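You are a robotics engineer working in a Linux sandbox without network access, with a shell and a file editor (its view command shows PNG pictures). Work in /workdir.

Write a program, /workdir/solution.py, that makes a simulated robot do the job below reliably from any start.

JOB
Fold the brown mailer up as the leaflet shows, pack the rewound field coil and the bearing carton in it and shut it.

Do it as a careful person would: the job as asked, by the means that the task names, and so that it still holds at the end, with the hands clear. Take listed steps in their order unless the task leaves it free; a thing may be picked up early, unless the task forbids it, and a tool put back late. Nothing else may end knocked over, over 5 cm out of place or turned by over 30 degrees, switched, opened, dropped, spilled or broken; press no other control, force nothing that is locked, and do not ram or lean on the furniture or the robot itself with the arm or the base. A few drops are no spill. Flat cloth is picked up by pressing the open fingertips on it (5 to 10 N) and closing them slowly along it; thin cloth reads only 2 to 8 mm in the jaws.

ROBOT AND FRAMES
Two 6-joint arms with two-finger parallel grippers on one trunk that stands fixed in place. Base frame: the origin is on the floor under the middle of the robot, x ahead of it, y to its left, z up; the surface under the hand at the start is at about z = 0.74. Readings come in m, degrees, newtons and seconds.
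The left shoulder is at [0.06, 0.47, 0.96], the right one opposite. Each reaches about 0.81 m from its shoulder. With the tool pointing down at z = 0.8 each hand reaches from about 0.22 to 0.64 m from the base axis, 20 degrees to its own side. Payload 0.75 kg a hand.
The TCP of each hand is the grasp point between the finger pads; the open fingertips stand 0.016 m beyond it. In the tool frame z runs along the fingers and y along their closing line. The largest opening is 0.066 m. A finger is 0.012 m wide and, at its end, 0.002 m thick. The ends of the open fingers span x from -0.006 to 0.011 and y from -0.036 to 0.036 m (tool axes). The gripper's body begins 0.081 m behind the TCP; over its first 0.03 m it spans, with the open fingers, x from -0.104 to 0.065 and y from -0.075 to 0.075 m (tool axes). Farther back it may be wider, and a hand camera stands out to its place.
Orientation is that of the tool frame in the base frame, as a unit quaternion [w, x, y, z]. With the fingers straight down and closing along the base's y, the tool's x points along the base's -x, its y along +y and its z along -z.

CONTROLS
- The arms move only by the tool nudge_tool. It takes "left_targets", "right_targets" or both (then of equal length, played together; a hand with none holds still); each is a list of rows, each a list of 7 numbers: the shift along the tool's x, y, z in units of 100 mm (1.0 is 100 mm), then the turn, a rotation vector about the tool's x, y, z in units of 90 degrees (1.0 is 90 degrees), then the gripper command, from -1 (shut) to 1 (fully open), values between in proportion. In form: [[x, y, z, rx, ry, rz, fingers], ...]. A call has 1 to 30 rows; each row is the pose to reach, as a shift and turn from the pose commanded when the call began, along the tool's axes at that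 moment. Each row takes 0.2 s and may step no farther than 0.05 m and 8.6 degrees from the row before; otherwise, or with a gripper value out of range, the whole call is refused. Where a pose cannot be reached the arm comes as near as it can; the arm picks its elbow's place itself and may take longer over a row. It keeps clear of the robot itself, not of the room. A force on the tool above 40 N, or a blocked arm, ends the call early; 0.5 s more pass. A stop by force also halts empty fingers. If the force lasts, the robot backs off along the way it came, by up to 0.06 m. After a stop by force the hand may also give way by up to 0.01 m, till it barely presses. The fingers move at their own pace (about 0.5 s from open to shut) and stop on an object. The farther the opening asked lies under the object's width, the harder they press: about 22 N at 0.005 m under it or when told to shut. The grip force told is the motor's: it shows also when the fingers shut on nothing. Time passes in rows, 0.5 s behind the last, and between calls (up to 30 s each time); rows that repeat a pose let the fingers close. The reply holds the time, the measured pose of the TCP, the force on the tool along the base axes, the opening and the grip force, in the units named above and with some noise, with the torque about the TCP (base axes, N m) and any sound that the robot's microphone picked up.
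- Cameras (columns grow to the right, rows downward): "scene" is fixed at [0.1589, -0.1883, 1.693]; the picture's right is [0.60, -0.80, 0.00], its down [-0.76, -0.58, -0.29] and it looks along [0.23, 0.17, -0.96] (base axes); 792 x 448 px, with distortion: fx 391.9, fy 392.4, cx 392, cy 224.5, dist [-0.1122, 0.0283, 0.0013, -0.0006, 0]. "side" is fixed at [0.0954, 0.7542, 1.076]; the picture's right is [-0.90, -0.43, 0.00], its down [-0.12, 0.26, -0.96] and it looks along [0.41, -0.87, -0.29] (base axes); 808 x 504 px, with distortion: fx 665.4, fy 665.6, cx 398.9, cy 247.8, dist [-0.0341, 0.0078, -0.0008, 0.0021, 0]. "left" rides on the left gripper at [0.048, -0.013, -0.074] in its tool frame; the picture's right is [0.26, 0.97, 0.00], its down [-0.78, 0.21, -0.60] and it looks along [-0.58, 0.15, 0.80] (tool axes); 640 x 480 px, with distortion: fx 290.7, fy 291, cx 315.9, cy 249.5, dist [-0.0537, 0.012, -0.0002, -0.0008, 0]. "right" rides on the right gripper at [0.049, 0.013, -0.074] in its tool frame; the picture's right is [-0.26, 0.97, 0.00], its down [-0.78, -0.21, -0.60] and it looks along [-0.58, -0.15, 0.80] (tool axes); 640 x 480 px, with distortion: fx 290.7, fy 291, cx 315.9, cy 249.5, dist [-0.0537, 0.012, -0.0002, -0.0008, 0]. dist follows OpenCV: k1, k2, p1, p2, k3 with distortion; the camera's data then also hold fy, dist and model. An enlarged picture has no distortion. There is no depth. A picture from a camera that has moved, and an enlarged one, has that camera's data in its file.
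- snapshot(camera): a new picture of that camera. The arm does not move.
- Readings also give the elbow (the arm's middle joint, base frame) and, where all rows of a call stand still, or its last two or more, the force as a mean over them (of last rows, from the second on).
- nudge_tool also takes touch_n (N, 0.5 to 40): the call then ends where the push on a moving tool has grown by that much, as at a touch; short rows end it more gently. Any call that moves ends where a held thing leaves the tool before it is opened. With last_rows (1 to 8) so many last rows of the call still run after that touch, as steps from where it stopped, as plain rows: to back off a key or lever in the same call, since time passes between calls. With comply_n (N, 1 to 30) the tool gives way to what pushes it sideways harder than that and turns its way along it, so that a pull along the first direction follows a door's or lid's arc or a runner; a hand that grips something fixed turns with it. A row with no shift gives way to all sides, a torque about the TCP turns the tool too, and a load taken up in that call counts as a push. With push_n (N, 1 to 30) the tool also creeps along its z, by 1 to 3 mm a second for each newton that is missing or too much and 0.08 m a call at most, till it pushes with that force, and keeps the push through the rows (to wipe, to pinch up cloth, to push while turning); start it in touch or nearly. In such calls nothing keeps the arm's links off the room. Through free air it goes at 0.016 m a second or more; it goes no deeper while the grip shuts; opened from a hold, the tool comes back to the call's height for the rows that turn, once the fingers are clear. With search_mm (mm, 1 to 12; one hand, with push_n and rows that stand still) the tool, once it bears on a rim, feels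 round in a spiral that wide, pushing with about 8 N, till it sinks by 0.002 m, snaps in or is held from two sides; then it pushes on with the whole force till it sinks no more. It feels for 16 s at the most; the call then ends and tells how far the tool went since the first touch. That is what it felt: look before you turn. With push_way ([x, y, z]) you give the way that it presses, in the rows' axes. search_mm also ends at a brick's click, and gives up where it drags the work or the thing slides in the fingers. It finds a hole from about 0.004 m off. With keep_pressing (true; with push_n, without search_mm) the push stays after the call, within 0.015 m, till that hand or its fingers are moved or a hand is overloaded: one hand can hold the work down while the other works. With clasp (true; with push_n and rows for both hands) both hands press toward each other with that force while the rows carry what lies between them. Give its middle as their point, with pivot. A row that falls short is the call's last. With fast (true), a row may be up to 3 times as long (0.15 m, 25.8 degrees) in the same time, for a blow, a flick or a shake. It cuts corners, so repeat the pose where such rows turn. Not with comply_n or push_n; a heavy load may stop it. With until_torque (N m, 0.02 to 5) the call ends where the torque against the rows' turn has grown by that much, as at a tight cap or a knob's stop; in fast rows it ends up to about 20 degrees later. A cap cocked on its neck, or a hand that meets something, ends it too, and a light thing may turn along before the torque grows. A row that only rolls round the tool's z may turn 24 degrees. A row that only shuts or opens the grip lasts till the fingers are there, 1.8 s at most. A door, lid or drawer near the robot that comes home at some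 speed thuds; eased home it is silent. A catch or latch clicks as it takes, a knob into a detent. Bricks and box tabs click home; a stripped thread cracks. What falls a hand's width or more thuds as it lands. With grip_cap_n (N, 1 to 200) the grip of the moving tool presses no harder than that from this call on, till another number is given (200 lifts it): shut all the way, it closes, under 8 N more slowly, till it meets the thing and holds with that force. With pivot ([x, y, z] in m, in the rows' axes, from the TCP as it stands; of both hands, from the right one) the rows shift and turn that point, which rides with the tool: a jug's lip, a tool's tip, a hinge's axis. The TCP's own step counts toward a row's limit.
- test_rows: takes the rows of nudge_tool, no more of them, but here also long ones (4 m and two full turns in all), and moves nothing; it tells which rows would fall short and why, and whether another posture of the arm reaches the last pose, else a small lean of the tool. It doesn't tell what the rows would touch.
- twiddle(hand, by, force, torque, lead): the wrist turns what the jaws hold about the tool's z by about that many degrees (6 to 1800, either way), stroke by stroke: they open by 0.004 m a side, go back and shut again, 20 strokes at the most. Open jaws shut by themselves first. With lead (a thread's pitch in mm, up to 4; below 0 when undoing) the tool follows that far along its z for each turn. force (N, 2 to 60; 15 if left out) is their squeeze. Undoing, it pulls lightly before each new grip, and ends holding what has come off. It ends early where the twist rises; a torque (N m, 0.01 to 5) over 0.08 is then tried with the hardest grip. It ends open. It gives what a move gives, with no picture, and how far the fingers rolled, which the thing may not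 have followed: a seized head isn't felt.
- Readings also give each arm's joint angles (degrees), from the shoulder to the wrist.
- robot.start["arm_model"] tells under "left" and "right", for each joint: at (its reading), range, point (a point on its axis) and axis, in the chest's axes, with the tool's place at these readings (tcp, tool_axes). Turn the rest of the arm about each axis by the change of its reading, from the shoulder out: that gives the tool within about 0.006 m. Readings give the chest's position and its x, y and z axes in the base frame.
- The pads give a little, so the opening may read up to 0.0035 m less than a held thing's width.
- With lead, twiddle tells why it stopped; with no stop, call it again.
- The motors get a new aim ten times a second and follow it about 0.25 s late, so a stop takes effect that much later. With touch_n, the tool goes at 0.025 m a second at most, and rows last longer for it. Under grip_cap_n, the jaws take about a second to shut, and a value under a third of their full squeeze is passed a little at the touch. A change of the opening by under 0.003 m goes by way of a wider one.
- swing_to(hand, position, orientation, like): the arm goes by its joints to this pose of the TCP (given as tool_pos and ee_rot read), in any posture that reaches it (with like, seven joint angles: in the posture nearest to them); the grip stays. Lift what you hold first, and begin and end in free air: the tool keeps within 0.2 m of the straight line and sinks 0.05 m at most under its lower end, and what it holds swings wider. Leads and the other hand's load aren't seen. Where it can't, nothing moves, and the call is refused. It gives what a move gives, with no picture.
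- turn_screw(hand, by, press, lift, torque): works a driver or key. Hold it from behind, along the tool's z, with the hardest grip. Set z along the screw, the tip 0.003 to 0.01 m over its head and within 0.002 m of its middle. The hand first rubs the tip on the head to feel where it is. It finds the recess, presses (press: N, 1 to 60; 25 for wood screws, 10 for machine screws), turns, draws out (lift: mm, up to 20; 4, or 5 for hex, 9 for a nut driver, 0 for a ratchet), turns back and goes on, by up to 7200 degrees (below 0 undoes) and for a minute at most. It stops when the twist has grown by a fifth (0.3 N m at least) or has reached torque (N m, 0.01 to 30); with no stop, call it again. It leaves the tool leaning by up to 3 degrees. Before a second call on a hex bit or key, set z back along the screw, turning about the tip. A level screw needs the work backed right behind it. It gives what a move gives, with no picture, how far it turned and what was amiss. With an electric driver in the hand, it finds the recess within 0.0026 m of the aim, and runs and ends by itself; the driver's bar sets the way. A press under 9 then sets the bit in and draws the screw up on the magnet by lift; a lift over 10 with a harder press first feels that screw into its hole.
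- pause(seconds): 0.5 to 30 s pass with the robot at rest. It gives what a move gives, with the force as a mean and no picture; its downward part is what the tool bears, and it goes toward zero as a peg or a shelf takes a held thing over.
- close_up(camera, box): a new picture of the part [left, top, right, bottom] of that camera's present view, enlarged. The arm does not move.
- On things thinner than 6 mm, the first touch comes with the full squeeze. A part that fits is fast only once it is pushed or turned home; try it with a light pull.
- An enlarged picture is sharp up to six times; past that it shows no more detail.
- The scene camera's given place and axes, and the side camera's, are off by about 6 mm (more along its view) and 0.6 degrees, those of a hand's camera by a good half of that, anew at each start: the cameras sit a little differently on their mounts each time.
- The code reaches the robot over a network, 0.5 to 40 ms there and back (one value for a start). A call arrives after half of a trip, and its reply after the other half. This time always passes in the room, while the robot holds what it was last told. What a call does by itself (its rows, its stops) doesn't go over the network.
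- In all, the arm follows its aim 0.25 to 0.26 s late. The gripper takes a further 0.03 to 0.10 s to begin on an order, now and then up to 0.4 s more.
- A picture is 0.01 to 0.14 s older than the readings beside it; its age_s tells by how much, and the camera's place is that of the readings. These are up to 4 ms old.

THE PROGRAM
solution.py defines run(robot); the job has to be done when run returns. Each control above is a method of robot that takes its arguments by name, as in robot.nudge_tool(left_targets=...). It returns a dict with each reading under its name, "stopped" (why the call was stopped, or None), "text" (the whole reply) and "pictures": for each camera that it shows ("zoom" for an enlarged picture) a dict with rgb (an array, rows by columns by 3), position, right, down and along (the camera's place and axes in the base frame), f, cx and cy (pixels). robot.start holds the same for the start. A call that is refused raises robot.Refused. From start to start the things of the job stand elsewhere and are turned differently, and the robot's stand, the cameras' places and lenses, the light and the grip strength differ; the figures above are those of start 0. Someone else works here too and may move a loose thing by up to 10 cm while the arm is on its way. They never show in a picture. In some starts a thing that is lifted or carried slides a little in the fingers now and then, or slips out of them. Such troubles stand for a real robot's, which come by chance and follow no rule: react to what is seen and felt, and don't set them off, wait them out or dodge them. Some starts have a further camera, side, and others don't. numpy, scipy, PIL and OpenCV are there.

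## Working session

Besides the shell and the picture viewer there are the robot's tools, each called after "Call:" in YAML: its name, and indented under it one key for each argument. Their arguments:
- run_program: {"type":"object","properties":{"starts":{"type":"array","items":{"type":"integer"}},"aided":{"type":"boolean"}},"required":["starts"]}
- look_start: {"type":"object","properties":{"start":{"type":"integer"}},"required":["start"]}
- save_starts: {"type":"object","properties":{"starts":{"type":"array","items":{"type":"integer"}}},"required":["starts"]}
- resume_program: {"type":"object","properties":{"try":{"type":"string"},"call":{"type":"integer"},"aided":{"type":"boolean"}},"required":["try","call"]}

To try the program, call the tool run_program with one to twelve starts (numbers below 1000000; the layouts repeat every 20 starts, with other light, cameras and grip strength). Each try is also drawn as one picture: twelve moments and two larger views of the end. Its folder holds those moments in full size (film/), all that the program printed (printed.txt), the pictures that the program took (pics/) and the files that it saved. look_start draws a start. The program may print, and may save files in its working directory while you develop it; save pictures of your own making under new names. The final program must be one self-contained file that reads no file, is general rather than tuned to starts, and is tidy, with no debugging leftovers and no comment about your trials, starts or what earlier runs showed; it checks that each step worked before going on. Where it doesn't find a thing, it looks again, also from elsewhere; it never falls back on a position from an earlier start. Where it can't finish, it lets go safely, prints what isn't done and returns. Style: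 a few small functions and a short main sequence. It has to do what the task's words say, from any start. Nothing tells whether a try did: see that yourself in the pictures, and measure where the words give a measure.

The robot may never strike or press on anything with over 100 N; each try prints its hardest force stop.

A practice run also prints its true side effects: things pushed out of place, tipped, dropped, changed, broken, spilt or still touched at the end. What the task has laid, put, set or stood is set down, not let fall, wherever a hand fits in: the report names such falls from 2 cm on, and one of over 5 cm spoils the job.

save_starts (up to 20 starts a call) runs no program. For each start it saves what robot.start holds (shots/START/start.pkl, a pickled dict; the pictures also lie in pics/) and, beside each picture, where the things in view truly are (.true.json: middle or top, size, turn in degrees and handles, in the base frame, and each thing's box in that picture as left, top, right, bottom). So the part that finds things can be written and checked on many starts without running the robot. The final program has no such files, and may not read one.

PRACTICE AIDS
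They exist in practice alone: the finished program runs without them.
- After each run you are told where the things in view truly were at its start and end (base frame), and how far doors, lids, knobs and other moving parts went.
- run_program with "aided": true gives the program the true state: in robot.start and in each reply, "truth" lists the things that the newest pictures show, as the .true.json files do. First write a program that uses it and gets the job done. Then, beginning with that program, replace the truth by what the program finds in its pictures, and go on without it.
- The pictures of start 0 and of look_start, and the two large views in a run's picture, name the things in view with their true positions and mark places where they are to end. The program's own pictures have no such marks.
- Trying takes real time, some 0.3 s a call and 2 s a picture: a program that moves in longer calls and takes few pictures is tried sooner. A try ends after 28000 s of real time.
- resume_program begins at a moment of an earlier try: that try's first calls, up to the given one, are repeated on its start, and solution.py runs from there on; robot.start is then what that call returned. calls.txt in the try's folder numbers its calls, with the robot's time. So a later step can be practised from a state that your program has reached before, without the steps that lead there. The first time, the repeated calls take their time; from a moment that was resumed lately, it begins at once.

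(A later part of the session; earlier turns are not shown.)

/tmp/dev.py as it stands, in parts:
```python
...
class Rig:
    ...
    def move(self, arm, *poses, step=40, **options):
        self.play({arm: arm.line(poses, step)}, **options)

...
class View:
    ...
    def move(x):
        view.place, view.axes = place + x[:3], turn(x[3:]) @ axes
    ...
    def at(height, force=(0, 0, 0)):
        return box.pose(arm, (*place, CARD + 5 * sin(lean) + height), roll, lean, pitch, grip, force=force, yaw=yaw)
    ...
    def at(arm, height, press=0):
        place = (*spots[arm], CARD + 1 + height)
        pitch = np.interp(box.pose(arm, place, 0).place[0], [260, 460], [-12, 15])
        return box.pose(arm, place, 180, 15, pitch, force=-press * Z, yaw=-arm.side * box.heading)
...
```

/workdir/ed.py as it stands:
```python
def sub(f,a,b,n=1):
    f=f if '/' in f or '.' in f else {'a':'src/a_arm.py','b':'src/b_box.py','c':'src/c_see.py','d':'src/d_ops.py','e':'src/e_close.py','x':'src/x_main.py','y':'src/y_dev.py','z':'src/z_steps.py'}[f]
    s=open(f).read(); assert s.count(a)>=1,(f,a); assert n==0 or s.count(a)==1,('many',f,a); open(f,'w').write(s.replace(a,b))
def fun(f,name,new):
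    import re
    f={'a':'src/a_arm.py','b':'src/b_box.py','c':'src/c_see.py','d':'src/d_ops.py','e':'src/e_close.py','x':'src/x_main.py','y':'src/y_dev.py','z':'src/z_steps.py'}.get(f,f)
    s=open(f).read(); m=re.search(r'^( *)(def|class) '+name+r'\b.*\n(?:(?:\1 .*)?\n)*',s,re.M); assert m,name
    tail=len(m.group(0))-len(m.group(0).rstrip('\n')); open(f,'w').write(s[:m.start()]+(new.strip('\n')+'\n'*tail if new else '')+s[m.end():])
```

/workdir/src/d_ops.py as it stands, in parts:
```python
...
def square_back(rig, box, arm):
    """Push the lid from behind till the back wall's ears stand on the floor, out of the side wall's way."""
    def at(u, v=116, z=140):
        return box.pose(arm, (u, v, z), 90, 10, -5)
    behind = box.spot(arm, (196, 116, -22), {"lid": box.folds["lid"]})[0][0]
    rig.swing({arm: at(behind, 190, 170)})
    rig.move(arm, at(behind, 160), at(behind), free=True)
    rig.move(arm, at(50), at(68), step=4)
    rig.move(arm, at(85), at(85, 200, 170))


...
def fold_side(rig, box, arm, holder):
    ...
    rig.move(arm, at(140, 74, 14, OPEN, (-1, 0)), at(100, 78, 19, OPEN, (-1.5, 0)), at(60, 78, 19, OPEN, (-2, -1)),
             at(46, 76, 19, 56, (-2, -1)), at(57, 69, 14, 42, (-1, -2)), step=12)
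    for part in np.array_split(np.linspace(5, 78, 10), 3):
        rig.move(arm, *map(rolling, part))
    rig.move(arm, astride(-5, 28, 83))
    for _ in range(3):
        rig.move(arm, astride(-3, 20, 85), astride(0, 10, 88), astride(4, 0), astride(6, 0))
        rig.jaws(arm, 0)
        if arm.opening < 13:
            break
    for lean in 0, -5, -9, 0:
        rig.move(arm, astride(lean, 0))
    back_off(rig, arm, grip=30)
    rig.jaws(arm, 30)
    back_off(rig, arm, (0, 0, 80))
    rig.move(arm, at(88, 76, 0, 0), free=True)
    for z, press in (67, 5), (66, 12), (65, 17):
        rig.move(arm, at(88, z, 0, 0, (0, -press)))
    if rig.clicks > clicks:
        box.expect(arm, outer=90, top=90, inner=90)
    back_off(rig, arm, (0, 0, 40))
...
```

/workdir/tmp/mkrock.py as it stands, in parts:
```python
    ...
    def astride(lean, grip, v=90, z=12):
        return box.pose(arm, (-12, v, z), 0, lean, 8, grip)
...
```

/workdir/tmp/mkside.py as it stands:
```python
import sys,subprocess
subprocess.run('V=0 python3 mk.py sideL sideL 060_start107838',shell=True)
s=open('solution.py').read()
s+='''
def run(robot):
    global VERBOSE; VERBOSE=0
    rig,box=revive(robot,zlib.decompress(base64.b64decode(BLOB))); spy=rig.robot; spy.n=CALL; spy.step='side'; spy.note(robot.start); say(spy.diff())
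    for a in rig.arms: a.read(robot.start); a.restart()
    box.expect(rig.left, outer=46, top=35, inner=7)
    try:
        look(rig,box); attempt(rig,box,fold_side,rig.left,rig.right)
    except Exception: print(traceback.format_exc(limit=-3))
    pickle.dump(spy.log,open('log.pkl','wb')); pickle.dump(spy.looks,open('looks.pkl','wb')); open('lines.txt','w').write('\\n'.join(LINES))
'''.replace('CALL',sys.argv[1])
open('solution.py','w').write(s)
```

Call:
resume_program:
  try: "059_start107838"
  call: 258
  aided: true

```text
start 107838: the program ran to its end; ended at 603 s after 80 calls; force stops 0; side effects: none; picture: runs/063_start107838/film.png
truly, at the start (base frame, m): brown mailer middle [0.321, 0.079, 0.741], turned -106.0 degrees; rewound field coil middle [0.536, -0.235, 0.748], turned 105.0 degrees; brown mailer inside top [0.325, 0.078, 0.743], turned -106.0 degrees; bearing carton middle [0.399, -0.268, 0.748], turned -93.0 degrees; brown mailer front wall middle [0.237, 0.104, 0.741], turned to 0.0 degrees (shut 90.0, open 0.0); brown mailer right front ear middle [0.206, -0.007, 0.741], turned to -0.0 degrees (shut 90.0, open 0.0); brown mailer right outer wall middle [0.287, -0.041, 0.741], turned to -0.0 degrees (shut 90.0, open 0.0); brown mailer back wall middle [0.406, 0.055, 0.741], turned to -0.0 degrees (shut 90.0, open 0.0); brown mailer right wall top middle [0.277, -0.074, 0.741], turned to 0.0 degrees (shut 90.0, open 0.0); brown mailer left front ear middle [0.27, 0.214, 0.741], turned to -0.0 degrees (shut 90.0, open 0.0); brown mailer left outer wall middle [0.356, 0.199, 0.741], turned to -0.0 degrees (shut 90.0, open 0.0); brown mailer right back ear middle [0.373, -0.055, 0.741], turned to 0.0 degrees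 (shut 90.0, open 0.0); brown mailer right inner wall middle [0.267, -0.107, 0.741], turned to 0.0 degrees (shut 90.0, open 0.0); brown mailer left wall top middle [0.366, 0.233, 0.741], turned to 0.0 degrees (shut 90.0, open 0.0); brown mailer left back ear middle [0.437, 0.165, 0.741], turned to 0.0 degrees (shut 90.0, open 0.0); brown mailer right lid wing middle [0.46, -0.071, 0.741], turned to 0.0 degrees (shut 90.0, open 0.0)
truly, at the end (base frame, m): brown mailer middle [0.349, 0.042, 0.741], turned -91.0 degrees; rewound field coil middle [0.536, -0.235, 0.748], turned 105.0 degrees; brown mailer inside top [0.353, 0.042, 0.743], turned -91.0 degrees; bearing carton middle [0.399, -0.268, 0.748], turned -93.0 degrees; brown mailer left lid wing middle [0.415, 0.147, 0.859], turned to 2.3 degrees (shut 90.0, open 0.0); yellow pilot lamp middle [0.37, 0.351, 0.763], turned -90.0 degrees; red link plug middle [0.31, 0.349, 0.762], turned -90.0 degrees; brown mailer left wall top middle [0.35, 0.133, 0.805], turned to 80.8 degrees (shut 90.0, open 0.0); brown mailer right inner wall middle [0.347, -0.152, 0.744], turned to 1.1 degrees (shut 90.0, open 0.0); brown mailer right lid wing middle [0.414, -0.064, 0.859], turned to 0.2 degrees (shut 90.0, open 0.0); red pilot lamp middle [0.37, 0.395, 0.763], turned -90.0 degrees; blue link plug middle [0.31, 0.395, 0.762], turned -90.0 degrees; brown mailer left outer wall middle [0.35, 0.136, 0.773], turned to 89.6 degrees (shut 90.0, open 0.0); brown mailer right wall top middle [0.347, -0.117, 0.742], turned to 1.1 degrees (shut 90.0, open 0.0); brown mailer left inner wall middle [0.35, 0.129, 0.775], turned to 98.5 degrees (shut 90.0, open 0.0); brown mailer left front ear middle [0.318, 0.133, 0.772], turned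 to 89.5 degrees (shut 90.0, open 0.0)
truly, parts that move: brown mailer front wall turns from 90 (shut) to 0 (open) degrees: 0 at the start, 0 to 89.5 on the way, 89.3 at the end; brown mailer right front ear turns from 90 (shut) to 0 (open) degrees: -0 at the start, -0 to 87.6 on the way, 87.6 at the end; brown mailer right outer wall turns from 90 (shut) to 0 (open) degrees: -0 at the start, -0 to 0.6 on the way, 0.6 at the end; brown mailer back wall turns from 90 (shut) to 0 (open) degrees: -0 at the start, -0 to 91.7 on the way, 85 at the end; brown mailer right wall top turns from 90 (shut) to 0 (open) degrees: 0 at the start, 0 to 1.2 on the way, 1.1 at the end; brown mailer left front ear turns from 90 (shut) to 0 (open) degrees: -0 at the start, -0 to 91 on the way, 89.5 at the end; brown mailer left outer wall turns from 90 (shut) to 0 (open) degrees: -0 at the start, -0 to 90.5 on the way, 89.6 at the end; brown mailer right back ear turns from 90 (shut) to 0 (open) degrees: 0 at the start, 0 to 90.5 on the way, 90.4 at the end
```

```bash
cd /workdir && cp old/solution_058.py solution.py; cut -c1-150 runs/063_start107838/lines.txt | sed -n 12,40p; grep -n "" runs/057_start14660/lines.txt | awk -F'[ :]' '$2>=352 && $2<=378' | grep -E " B=| rw=| L=" | cut -c1-170
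```

```text
273 t546 R1 tip(-59,-52,51.8) e(-2.0,-1.5,0.9) op2.3 | F=89.0 at=(346,43,0,h0,t0)
274 t548 L4 tip(96,190,171.7) e(-0.3,0.1,1.7) op0.0 | 
275 t549 L5 tip(94,113,140.3) e(-1.7,-2.9,0.3) op0.0 | 
276 t553 L17 tip(68,115,140.5) e(0.2,-0.6,0.5) op0.0 | B=91.7 L=1.0 lw=0.3 at=(346,43,1,h0,t0)
277 t555 L4 tip(87,202,168.7) e(2.2,1.7,-1.3) op0.0 | 
278 t558 L14 tip(-11,220,134.4) e(0.6,-0.8,0.0) op65.6 | 
279 t559 L3 tip(-9,214,66.3) e(2.0,-0.8,1.9) op65.6 | 
280 t560 L1 tip(-11,202,65.3) e(0.1,-1.4,0.5) op65.6 | 
283 t561 L1 tip(-11,192,65.8) e(0.5,-1.3,0.6) op65.6 | 
284 t561 L1 tip(-11,180,65.9) e(0.1,-2.2,0.2) op65.4 | lo=48.0 lt=39.0 li=2.0
287 t562 L1 tip(-8,177,64.7) e(3.4,5.4,-1.4) op64.6 | B=89.2 lw=5.5 lo=47.0 lt=41.0 at=(347,42,0,h0,t0)
288 t563 L1 tip(-12,158,67.2) e(-0.7,-4.2,0.8) op65.6 | F=90.0 B=82.4 lw=2.2 lo=56.0 lt=43.0 at=(348,41,1,h-1,t0)
291 t564 L1 tip(-10,148,67.2) e(0.5,-3.6,0.5) op65.6 | lo=63.0 lt=44.0 at=(348,41,0,h-1,t0)
292 t564 L1 tip(-11,137,66.7) e(-0.3,-4.4,-0.4) op65.6 | lo=72.0 at=(348,41,1,h-1,t0)
295 t565 L1 tip(-11,128,67.1) e(-0.7,-2.8,-0.3) op65.6 | lfe=89.0 lo=79.0
296 t566 L1 tip(-12,118,67.4) e(-1.2,-2.9,0.0) op65.6 | lo=86.0
299 t567 L1 tip(-12,110,67.7) e(-1.5,-1.3,0.4) op65.5 | lfe=90.0 lo=90.0 lt=48.0
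300 t567 L1 tip(-12,99,68.0) e(-1.1,-1.8,0.6) op65.5 | lt=60.0 li=4.0 at=(348,41,0,h-1,t0)
303 t568 L1 tip(-11,87,67.3) e(-0.9,-3.7,-0.1) op65.5 | lt=68.0 li=6.0
304 t569 L1 tip(-12,78,68.0) e(-1.0,-3.4,0.8) op55.3 | B=82.5 lt=70.0 li=7.0
307 t570 L1 tip(-12,69,67.2) e(-1.1,-3.7,0.2) op55.3 | B=82.6 lt=72.0 li=8.0
308 t571 L1 tip(-12,72,64.5) e(-0.7,-5.0,0.5) op42.8 | B=82.9 lt=78.0 li=11.0 at=(348,41,1,h-1,t0)
311 t573 L4 tip(-12,75,49.7) e(-0.3,-1.9,-0.0) op40.0 | B=83.8 lt=88.0 li=33.0 at=(348,41,0,h-1,t0)
312 t574 L3 tip(-12,77,35.4) e(-0.4,-2.1,1.3) op34.6 | B=84.2 L=0.9 lt=91.0 li=52.0
313 t575 L3 tip(-12,80,28.9) e(0.4,-4.9,6.8) op20.9 | F=89.0 B=84.9 lt=93.0 li=68.0
314 t577 L1 tip(-13,79,13.7) e(-1.0,-3.8,1.7) op28.1 | F=90.0 B=85.0 lfe=89.0 lo=89.0 lt=94.0
315 t578 L4 tip(-12,86,13.8) e(-0.3,-3.6,1.8) op8.9 | F=89.0 lfe=90.0 lo=90.0 lt=71.0 li=109.0
316 t579 L2 tip(-12,86,13.9) e(-0.3,-3.7,1.8) op9.0 | at=(348,41,1,h-1,t0)
317 t580 L1 tip(-14,87,13.5) e(-1.8,-2.6,1.5) op8.0 | lt=77.0 li=103.0 at=(347,42,0,h0,t0)
295:362 t700 L2 tip(-57,51,52.7) e(1.5,0.7,1.7) op2.3 | L=0 at=(349,40,1,h-1,t0)
301:368 t709 R14 tip(68,-117,140.1) e(0.4,-1.5,0.1) op0.2 | L=2 rw=2
302:369 t710 R4 tip(87,-202,170.2) e(2.0,-2.4,0.2) op0.2 | B=91
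305:372 t718 R15 tip(-15,-73,64.8) e(-4.0,4.4,0.8) op41.8 | F=89 rw=1 ro=87 rt=82 ri=7 at=(348,58,0,h-1,t0)
309:376 t724 R1 tip(-17,-74,19.6) e(-4.8,8.8,7.6) op28.4 | B=84 rt=88 ri=78 at=(343,52,0,h-2,t0)
```

```bash
cd /workdir && export OMP_NUM_THREADS=1 OPENBLAS_NUM_THREADS=1 && cp -r src old/src_058 && PYTHONPATH=. python3 - <<'E'
from ed import *
sub('d','''    """Push the lid from behind till the back wall's ears stand on the floor, out of the side wall's way."""''',
'''    """Push the lid from behind till it is nearly upright: short of that the ear props the side wall, past it the wing catches it."""''')
sub('d','rig.move(arm, at(50), at(68), step=4)','rig.move(arm, at(61), at(75), step=4)')
sub('d','''        if arm.opening < 13:
            break
    for lean in 0, -5, -9, 0:
        rig.move(arm, astride(lean, 0))
''','''        for lean in (0, -5, -9, 0) if arm.opening < 13 else ():
            rig.move(arm, astride(lean, 0))
        if rig.clicks > clicks:
            break
''')
E
sed -i "s/box.expect(rig.left, outer=46, top=35, inner=7)/box.expect(rig.left, outer=46, top=38, inner=7 if CALL<260 else 60)/" tmp/mkside.py; python3 tmp/mkside.py 486; tail -3 runs/059_start107838/calls.txt
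```

```text
resume 060_start107838 call 232
484 858.6 s snapshot
485 860.8 s nudge_tool
486 863.7 s nudge_tool
```

Call:
resume_program:
  try: "059_start107838"
  call: 486
  aided: true

```text
start 107838: the program ran to its end; ended at 940 s after 61 calls; force stops 0; side effects: none; picture: runs/064_start107838/film.png
truly, at the start (base frame, m): brown mailer middle [0.321, 0.079, 0.741], turned -106.0 degrees; rewound field coil middle [0.536, -0.235, 0.748], turned 105.0 degrees; brown mailer inside top [0.325, 0.078, 0.743], turned -106.0 degrees; bearing carton middle [0.399, -0.268, 0.748], turned -93.0 degrees; brown mailer front wall middle [0.237, 0.104, 0.741], turned to 0.0 degrees (shut 90.0, open 0.0); brown mailer right front ear middle [0.206, -0.007, 0.741], turned to -0.0 degrees (shut 90.0, open 0.0); brown mailer right outer wall middle [0.287, -0.041, 0.741], turned to -0.0 degrees (shut 90.0, open 0.0); brown mailer back wall middle [0.406, 0.055, 0.741], turned to -0.0 degrees (shut 90.0, open 0.0); brown mailer right wall top middle [0.277, -0.074, 0.741], turned to 0.0 degrees (shut 90.0, open 0.0); brown mailer left front ear middle [0.27, 0.214, 0.741], turned to -0.0 degrees (shut 90.0, open 0.0); brown mailer left outer wall middle [0.356, 0.199, 0.741], turned to -0.0 degrees (shut 90.0, open 0.0); brown mailer right back ear middle [0.373, -0.055, 0.741], turned to 0.0 degrees (shut 90.0, open 0.0); brown mailer right inner wall middle [0.267, -0.107, 0.741], turned to 0.0 degrees (shut 90.0, open 0.0); brown mailer left wall top middle [0.366, 0.233, 0.741], turned to 0.0 degrees (shut 90.0, open 0.0); brown mailer left back ear middle [0.437, 0.165, 0.741], turned to 0.0 degrees (shut 90.0, open 0.0); brown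 mailer right lid wing middle [0.46, -0.071, 0.741], turned to 0.0 degrees (shut 90.0, open 0.0)
truly, at the end (base frame, m): brown mailer middle [0.348, 0.049, 0.741], turned -89.0 degrees; rewound field coil middle [0.536, -0.235, 0.748], turned 105.0 degrees; brown mailer inside top [0.352, 0.049, 0.743], turned -89.0 degrees; bearing carton middle [0.399, -0.268, 0.748], turned -93.0 degrees; brown mailer left lid wing middle [0.404, 0.155, 0.86], turned to 6.4 degrees (shut 90.0, open 0.0); brown mailer left wall top middle [0.344, 0.183, 0.792], turned to 39.5 degrees (shut 90.0, open 0.0); brown mailer left inner wall middle [0.345, 0.155, 0.807], turned to 71.0 degrees (shut 90.0, open 0.0); yellow pilot lamp middle [0.37, 0.351, 0.763], turned -90.0 degrees; red link plug middle [0.31, 0.349, 0.762], turned -90.0 degrees; brown mailer left outer wall middle [0.345, 0.163, 0.765], turned to 48.7 degrees (shut 90.0, open 0.0); brown mailer right inner wall middle [0.353, -0.146, 0.744], turned to 0.9 degrees (shut 90.0, open 0.0); red pilot lamp middle [0.37, 0.395, 0.763], turned -90.0 degrees; blue link plug middle [0.31, 0.395, 0.762], turned -90.0 degrees; brown mailer right lid wing middle [0.412, -0.055, 0.86], turned to 0.2 degrees (shut 90.0, open 0.0); brown mailer left back ear middle [0.378, 0.141, 0.773], turned to 86.4 degrees (shut 90.0, open 0.0); brown mailer left front ear middle [0.313, 0.138, 0.773], turned to 88.5 degrees (shut 90.0, open 0.0)
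truly, parts that move: brown mailer front wall turns from 90 (shut) to 0 (open) degrees: 0 at the start, 0 to 89.8 on the way, 87.2 at the end; brown mailer right front ear turns from 90 (shut) to 0 (open) degrees: -0 at the start, -0 to 87.6 on the way, 87.4 at the end; brown mailer right outer wall turns from 90 (shut) to 0 (open) degrees: -0 at the start, -0 to 1.6 on the way, 0.6 at the end; brown mailer back wall turns from 90 (shut) to 0 (open) degrees: -0 at the start, -0 to 90.9 on the way, 87.3 at the end; brown mailer right wall top turns from 90 (shut) to 0 (open) degrees: 0 at the start, 0 to 1.1 on the way, 0.8 at the end; brown mailer left front ear turns from 90 (shut) to 0 (open) degrees: -0 at the start, -0 to 90 on the way, 88.5 at the end; brown mailer left outer wall turns from 90 (shut) to 0 (open) degrees: -0 at the start, -0 to 90.4 on the way, 48.7 at the end; brown mailer right back ear turns from 90 (shut) to 0 (open) degrees: 0 at the start, 0 to 90.4 on the way, 90.2 at the end
```

```bash
cd /workdir && ls && cut -c1-150 runs/064_start107838/lines.txt | tail -70
```

```text
__pycache__
ed.py
final.sh
kin.py
last.sh
lib.py
mk.py
mont.py
old
pics
rep.py
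runs
shots
sim.py
solution.py
src
start0
survey.pkl
tmp
vis0.py
lbe=90 lw=6 lo=49 lt=39 li=71 ri=1 at=(346,49,0,h2,t0)
489 t866 L7 tip(-100,137,272.4) e(-3.1,-0.4,7.9) op65.7 R7 tip(-94,-138,267.6) e(1.8,-0.3,3.1) op65.7 | F=87 L=1 lfe=88 rfe=87 rbe=90
492 t868 L8 tip(1,231,145.7) e(1.0,0.1,1.3) op65.7 R8 tip(3,-274,144.8) e(-0.3,-0.3,0.4) op65.7 | 
-- look 492 side (348,43,1) F=89 B=86 lfe=87 lbe=90 lw=6 lo=49 lt=37 li=67 rfe=89 rbe=94 m[0.78 0.61] ERR  coil[ 536 -244] rton[ 396 -274]
493 t876 R26 tip(-87,-149,111.8) e(0.9,0.8,0.7) op49.9 | ro=1 rt=1
495 t877 R6 tip(-56,-49,52.6) e(2.0,1.4,1.7) op49.9 | B=86
496 t878 R2 tip(-55,-49,51.2) e(2.2,0.9,0.2) op49.9 | 
497 t880 R2 tip(-56,-49,51.3) e(2.0,1.0,0.3) op2.3 | F=88 L=0 ro=0 at=(348,50,1,h2,t0)
498 t880 R2 tip(-56,-49,51.3) e(1.9,0.9,0.3) op2.3 | 
499 t881 R2 tip(-58,-49,52.8) e(-1.4,0.8,1.7) op2.3 | F=89 B=85 at=(344,49,1,h2,t1)
500 t882 R1 tip(-58,-51,51.1) e(-1.6,-0.7,0.1) op2.3 | at=(344,48,0,h2,t0)
501 t884 L4 tip(89,191,170.8) e(-0.1,1.1,0.8) op0.0 | 
502 t885 L5 tip(90,116,140.1) e(0.1,0.5,0.1) op0.0 | F=88
503 t888 L12 tip(77,117,140.6) e(1.4,0.6,0.6) op0.0 | B=88
504 t889 L4 tip(87,199,169.2) e(2.2,-0.8,-0.8) op0.0 | 
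505 t893 L14 tip(-9,222,134.3) e(2.1,1.3,-0.1) op66.0 | 
506 t894 L3 tip(-11,215,64.1) e(0.7,0.3,-0.2) op66.0 | 
507 t897 L15 tip(-13,76,63.2) e(-1.3,-1.2,-0.7) op42.4 | lfe=89 lo=87
508 t899 L4 tip(-11,77,49.1) e(1.0,0.5,-0.7) op39.6 | lo=86 lt=46 li=82
509 t901 L3 tip(-12,80,34.1) e(0.2,0.7,0.0) op34.9 | lbe=89 lo=87 lt=52 li=96
510 t902 L3 tip(-10,85,23.1) e(2.4,-0.5,1.1) op22.1 | F=89 lfe=90 lo=89 lt=61 li=106 at=(345,47,0,h2,t0)
511 t903 L1 tip(-12,80,12.6) e(0.3,-2.7,0.6) op28.5 | lfe=89 lt=59 li=103
512 t904 L4 tip(-10,87,9.9) e(1.6,-2.8,-2.1) op9.0 | lfe=90 lbe=90 lo=90 lt=62 li=118
513 t905 L2 tip(-11,87,9.8) e(1.4,-2.7,-2.2) op9.0 | lt=61
514 t906 L1 tip(-12,88,11.0) e(-0.3,-1.5,-1.0) op8.2 | lt=64 li=116 at=(344,48,1,h3,t1)
515 t907 L1 tip(-11,89,11.1) e(0.8,-1.3,-0.8) op8.7 | lt=68 li=112 at=(345,47,2,h2,t1)
516 t908 L1 tip(-9,88,13.1) e(2.9,-1.5,1.1) op9.5 | lt=70 li=110 ro=1 at=(346,47,3,h2,t1)
517 t909 L2 tip(-11,88,10.5) e(1.0,-2.4,-1.5) op8.1 | lt=62 li=118 at=(345,46,1,h2,t1)
518 t910 L4 tip(-10,87,13.6) e(1.4,-3.3,1.6) op8.9 | F=88 lt=61 li=119 at=(345,46,1,h2,t0)
519 t911 L2 tip(-10,87,13.6) e(1.5,-3.1,1.5) op8.9 | 
520 t912 L1 tip(-13,88,13.6) e(-0.9,-1.7,1.6) op8.1 | lt=65 li=115 at=(344,47,1,h3,t0)
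521 t912 L1 tip(-12,88,13.3) e(0.2,-1.8,1.3) op8.5 | lt=70 li=110
522 t913 L1 tip(-10,88,14.9) e(2.4,-1.9,3.0) op9.6 | lt=73 li=107 at=(346,46,2,h2,t1)
523 t914 L2 tip(-11,87,13.0) e(1.3,-2.8,1.0) op8.2 | lt=64 li=116 at=(345,46,1,h2,t0)
524 t915 L4 tip(-10,87,14.3) e(1.5,-3.2,2.2) op8.7 | lt=61 li=119
525 t916 L2 tip(-11,87,14.4) e(1.4,-3.3,2.4) op8.8 | 
526 t917 L1 tip(-12,88,14.1) e(-0.3,-2.1,2.1) op8.1 | lt=66 li=114 at=(344,47,1,h3,t0)
527 t918 L1 tip(-12,88,13.8) e(-0.1,-1.9,1.8) op8.7 | lt=71 li=109
528 t918 L1 tip(-10,88,14.7) e(2.4,-2.0,2.8) op9.5 | lt=74 li=106 at=(345,46,1,h2,t0)
529 t919 L2 tip(-10,87,13.9) e(2.3,-2.9,1.8) op8.1 | lt=64 li=116
530 t921 L1 tip(-10,87,13.9) e(2.1,-3.1,1.8) op30.0 | lo=89 lt=61 li=107 at=(345,46,0,h2,t0)
531 t922 L2 tip(-10,87,13.9) e(2.2,-3.2,1.8) op30.0 | lbe=89
532 t923 L3 tip(-11,88,88.3) e(1.1,-2.1,-3.7) op29.9 | lfe=88 lbe=88 lo=52 lt=40 li=71 at=(345,47,1,h3,t0)
533 t924 L2 tip(-11,87,75.6) e(1.4,-1.5,-0.4) op0.0 | B=87
534 t924 L1 tip(-12,87,67.2) e(-0.3,-1.2,0.2) op0.0 | lbe=89 lo=50 lt=43 li=78 at=(345,47,0,h3,t0)
535 t925 L1 tip(-12,87,66.9) e(-0.2,-0.9,1.0) op0.0 | lfe=89
536 t926 L1 tip(-12,87,67.0) e(-0.2,-0.7,2.1) op0.0 | 
537 t927 L3 tip(-12,87,102.5) e(0.4,-1.4,-2.5) op0.0 | lfe=88 lbe=86 lo=49 lt=40 li=71
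538 t928 R1 tip(-56,-51,51.0) e(0.4,-1.3,0.1) op2.4 | F=89 at=(347,47,1,h2,t0)
539 t929 R2 tip(-56,-48,51.7) e(0.3,1.4,0.7) op40.2 | F=87 at=(348,49,0,h1,t0)
540 t931 R7 tip(-90,-178,110.2) e(-0.9,1.2,-0.8) op40.2 | 
541 t936 L26 tip(4,230,143.3) e(-1.5,1.2,-1.1) op66.2 R26 tip(-5,-275,143.5) e(-2.2,0.3,-0.9) op66.1 | 
544 t938 L7 tip(-92,137,264.3) e(1.8,-0.5,-0.2) op66.2 R7 tip(-101,-139,264.5) e(-2.5,-2.1,-0.0) op66.1 | 
547 t940 L7 tip(5,229,144.7) e(-1.0,-0.0,0.3) op66.2 R7 tip(-5,-277,144.8) e(-1.7,-1.1,0.4) op66.1 | 
-- look 547 side (350,42,1) F=89 B=87 lfe=87 lbe=90 lw=7 lo=48 lt=39 li=64 rfe=88 rbe=95 m[0.77 0.67] ERR li-7 coil[ 534 -244] rton[ 397 -274]
```

```bash
cd /workdir && wc -l src/*.py && diff -r old/src_058 src | head -80
```

```text
  340 src/a_arm.py
  129 src/b_box.py
  364 src/c_see.py
  400 src/d_ops.py
  168 src/e_close.py
  109 src/x_main.py
  105 src/y_dev.py
   20 src/z_steps.py
 1635 total
diff -r old/src_058/d_ops.py src/d_ops.py
314c314
<     """Push the lid from behind till the back wall's ears stand on the floor, out of the side wall's way."""
---
>     """Push the lid from behind till it is nearly upright: short of that the ear props the side wall, past it the wing catches it."""
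320c320
<     rig.move(arm, at(50), at(68), step=4)
---
>     rig.move(arm, at(61), at(75), step=4)
386c386,388
<         if arm.opening < 13:
---
>         for lean in (0, -5, -9, 0) if arm.opening < 13 else ():
>             rig.move(arm, astride(lean, 0))
>         if rig.clicks > clicks:
388,389d389
<     for lean in 0, -5, -9, 0:
<         rig.move(arm, astride(lean, 0))
```

```bash
cd /workdir; sed -n 215,400p src/d_ops.py
```

```text
    if arm.opening < 1.5:
        raise Trouble("the fingers missed the front wall")
    return at(upright, 0, 0, 0)._replace(grip=0)


def let_go(rig, arm):
    back_off(rig, arm)
    rig.jaws(arm, 40)
    back_off(rig, arm, (0, 0, 22), (-30, 0, 30), (-30, 130, 60))


def slide(rig, box, heading):
    """Take the mailer by its front wall, and bring it to the station."""
    arm = rig.left
    held = pinch_front(rig, box, arm, 18, 270, 12)
    start, turned, poses = box.origin, box.heading, []
    for _ in course(box, heading):
        R = about(Z, box.heading - turned)
        poses.append(Pose(box.origin + R @ (held.place - start) + Z, R @ held.axes, 0))
    rig.move(arm, *poses)
    let_go(rig, arm)
    retire(rig, arm)


def behind_lid(box, arm, angle, radius, lean, skew, grip, spring=0, away=(0, 0, 0)):
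    """The hand lies across the lid's edge, with one fingertip on its outer face."""
    along, out = np.array([cos(angle), 0, sin(angle)]), np.array([sin(angle), 0, -cos(angle)])
    return box.pose(arm, [56.5, 70, 0] + radius * along + away, 180, lean, angle + 3, grip, 1, -out * spring / radius, skew)


def start_back(rig, box):
    """Get a finger under the lid, and push the back wall upright."""
    left, right = rig.left, rig.right

    def at(angle, rest=None, away=(0, 0, 0)):
        lean, skew, grip = (np.interp(angle, [5, 25, 45, 65], row) for row in ([60, 78, 88, 92], [0, 5, 10, 10], [OPEN, OPEN, 46, 46]))
        return behind_lid(box, right, angle, 90, lean, skew, grip, 0 if rest is None else moment(180, angle, rest), away)
    box.expect(back=57)
    approach(rig, box, right, at(5, away=(0, 100, 80)), flipped=True)
    rig.move(right, at(5, away=(0, 80, 20)), free=True)
    held = pinch_front(rig, box, left, -50, 90, 12)
    rig.move(left, *[box.tipped(held, (51, 224, 0), (-232, 164, 0), a) for a in (6, 13)])
    rig.move(right, at(5, away=(0, 45, 8)), at(5), step=20)
    rig.move(left, *[box.tipped(held, (51, 224, 0), (-232, 164, 0), a) for a in (6, 2)])
    let_go(rig, left)
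    hold(rig, box, left, (-18, -30), -40, 15, 10, above=95)
    rig.move(right, *[at(a, 0) for a in np.linspace(10, 102, 20)])
    rig.wait(5)
    rig.move(right, *[at(a, 55) for a in np.linspace(96, 50, 7)], at(50, away=(0, 100, 10)))
    back_off(rig, left, (0, 10, 20), (-10, 110, 100))
    retire(rig, left, right)


def fold_back(rig, box):
    """Push the back wall far over, holding the mailer by its left side, clear of the lid's way."""
    left, right, start = rig.left, rig.right, box.folds["back"]

    def at(angle, rest=None, away=(0, 0, 0)):
        lean, skew = np.interp(angle, [55, 90, 148], [98, 104, 130]), np.interp(angle, [90, 135], [20, 0])
        spring = 0 if rest is None else moment(180, angle, rest) + np.interp(angle, [136, 150], [0, 300])
        return behind_lid(box, right, angle, np.interp(angle, [65, 130, 150], [86, 68, 64]), lean, skew, 46, spring, away)
    for arm in rig.arms:
        box.expect(arm, back=89, back_ear=-14)
    hold(rig, box, left, (0, 180), 270, 20, grip=OPEN)
    rig.swing({right: at(start - 12, away=(0, 110, 50))}, [right])
    rig.move(right, at(start - 12, away=(0, 80, 10)), at(start - 10), free=True)
    for part in np.array_split(np.linspace(start, 150, 20), 4):
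        rig.move(right, *[at(a, start) for a in part])
    rig.wait(24)
    rig.move(right, *[at(a, 88) for a in np.linspace(144, 78, 10)], at(78, away=(0, 100, 15)))
    back_off(rig, left, (0, 0, 90))
    retire(rig, left, right)


def fold_ears(rig, box, arm, holder):
    """Sweep one side's ears far inward, so that they spring back in line with the floor's edge."""
    box.expect(arm, front_ear=89, back_ear=89, front=79, back=77)
    hold(rig, box, holder, (-15, 25), 0, 15, 10, above=95)
    for wall, way, low, *hand in (("back", 1, 20, (90, 90, 97, 100), (48, 48, 52, 55), (-38, -22, 12, 22)),
                                  ("front", -1, 38, (90, 75, 50, 50), (43, 44, 45, 45), (0, 0, -3, -20))):
        start = box.fold(arm, wall + " ear")

        def at(angle, rest=None, away=(0, 0, 0)):
            height = np.interp(angle, [30, 75, 148], [low, 38, 27]) if rest != 88 else 17 + angle / 15
            place, inward = box.spot(arm, (way * (56.5 + height), 131, -3), {wall: 88, wall + " ear": angle})
            roll, lean, yaw = (np.interp(angle, [0, 35, 85, 135], row) for row in hand)
            return box.pose(arm, place + away, roll, lean, force=inward * (0 if rest is None else moment(50, angle, rest) / 41), yaw=yaw)
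        if start < 78:
            rig.swing({arm: at(start - 22, away=(0, 45, 80))}, [arm])
            rig.move(arm, at(start - 22, away=(0, 40, 30)), at(start - 22, away=(0, 20, 5)), at(start - 18), free=True)
            for part in np.array_split(np.linspace(start, 148, 20), 3):
                rig.move(arm, *[at(a, start) for a in part])
            rig.wait(10)
            rig.move(arm, *[at(a, 88) for a in np.linspace(140, 72, 7)], at(72, away=(0, 55, 25)))
    back_off(rig, holder, (0, 10, 20), (-10, 110, 100))
    retire(rig, arm, holder)


def square_back(rig, box, arm):
    """Push the lid from behind till it is nearly upright: short of that the ear props the side wall, past it the wing catches it."""
    def at(u, v=116, z=140):
        return box.pose(arm, (u, v, z), 90, 10, -5)
    behind = box.spot(arm, (196, 116, -22), {"lid": box.folds["lid"]})[0][0]
    rig.swing({arm: at(behind, 190, 170)})
    rig.move(arm, at(behind, 160), at(behind), free=True)
    rig.move(arm, at(61), at(75), step=4)
    rig.move(arm, at(85), at(85, 200, 170))


def on_inner_wall(box, arm, outer, bend, off=0):
    """A spot on the inner wall's outer face, and the force that holds the creases there."""
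    place, inward = box.spot(arm, (-12, 208, -off), {"outer": outer, "top": bend, "inner": bend})
    return place, inward * moment(108, bend) / 47


def bear_down(rig, arm, held):
    rig.move(arm, held, rest=True)
    rig.press(arm, np.r_[-12 * Z, 0, 0, 0])


def start_side(rig, box, arm, holder):
    """Tip the mailer, get a finger under one side, and curl that side up."""
    def at(outer, push=1, away=(0, 0, 0)):
        place, force = on_inner_wall(box, arm, outer, np.interp(outer, [0, 45, 75, 90], [0, 12, 30, 42]))
        place = place + np.interp(outer, [24, 40], [1, 0]) * np.array([0, -4, -8]) + away
        return box.pose(arm, place, 0, np.interp(outer, [30, 80], [55, 42]), 3, np.interp(outer, [45, 85], [OPEN, 45]), -1, push * force)
    box.expect(arm, outer=46, top=35, inner=7)
    held = pinch_front(rig, box, holder, 50, 270, 25)
    rig.swing({arm: at(24, 0, (0, 75, 50))}, [arm])
    rig.move(arm, at(24, 0, (0, 75, 5)), free=True)
    tilted = box.tipped(held, (51, -224 * arm.side, 0), (arm.side, .6, 0), 12.5)
    rig.move(holder, tilted)
    rig.move(arm, at(24, 0), step=20)
    bear_down(rig, holder, held)
    for part in np.array_split(np.linspace(26, 96, 18), 3):
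        rig.move(arm, *[at(a) for a in part])
    rig.move(arm, *[at(a, 0) for a in np.linspace(84, 42, 7)], at(42, 0, (0, 45, 20)), at(42, 0, (0, 60, 70)))
    let_go(rig, holder)
    retire(rig, arm, holder)


def fold_side(rig, box, arm, holder):
    """Roll the inner wall over the ears, and squeeze it against the outer wall till its tabs are home.

    The inner finger starts by the crease and slides toward the edge, which draws the outer wall
    upright; the outer finger then backs that wall."""
    def at(v, z, lean, grip, force=(0, 0)):
        return box.pose(arm, (-12, v, z), 0, lean, 8, grip, 1, (0, *force))

    def rolling(angle):
        radius = np.interp(angle, [0, 70], [24, 46])
        v, z = 85.5 - radius * cos(angle), 67 - radius * sin(angle)
        grip = 95 - v + np.interp(angle, [0, 15, 70, 90], [4, 2, 1, -2])
        return at(v, z, np.interp(angle, [0, 45], [8, 0]), grip, (0, -2 * cos(angle)))

    def astride(lean, grip, v=90):
        return box.pose(arm, (-12, v, 12), 0, lean, 8, grip)
    clicks = rig.clicks
    box.expect(arm, outer=46, top=40, inner=55)
    bear_down(rig, holder, pinch_front(rig, box, holder, 50, 270, 25, 90))
    square_back(rig, box, arm)
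    rig.swing({arm: at(188, 140, 10, OPEN)})
    rig.move(arm, at(182, 70, 10, OPEN), free=True)
    rig.move(arm, at(140, 74, 14, OPEN, (-1, 0)), at(100, 78, 19, OPEN, (-1.5, 0)), at(60, 78, 19, OPEN, (-2, -1)),
             at(46, 76, 19, 56, (-2, -1)), at(57, 69, 14, 42, (-1, -2)), step=12)
    for part in np.array_split(np.linspace(5, 78, 10), 3):
        rig.move(arm, *map(rolling, part))
    rig.move(arm, astride(-5, 28, 83))
    for _ in range(3):
        rig.move(arm, astride(-3, 20, 85), astride(0, 10, 88), astride(4, 0), astride(6, 0))
        rig.jaws(arm, 0)
        for lean in (0, -5, -9, 0) if arm.opening < 13 else ():
            rig.move(arm, astride(lean, 0))
        if rig.clicks > clicks:
            break
    back_off(rig, arm, grip=30)
    rig.jaws(arm, 30)
    back_off(rig, arm, (0, 0, 80))
    rig.move(arm, at(88, 76, 0, 0), free=True)
    for z, press in (67, 5), (66, 12), (65, 17):
        rig.move(arm, at(88, z, 0, 0, (0, -press)))
    if rig.clicks > clicks:
        box.expect(arm, outer=90, top=90, inner=90)
    back_off(rig, arm, (0, 0, 40))
    let_go(rig, holder)
    retire(rig, arm, holder)
```

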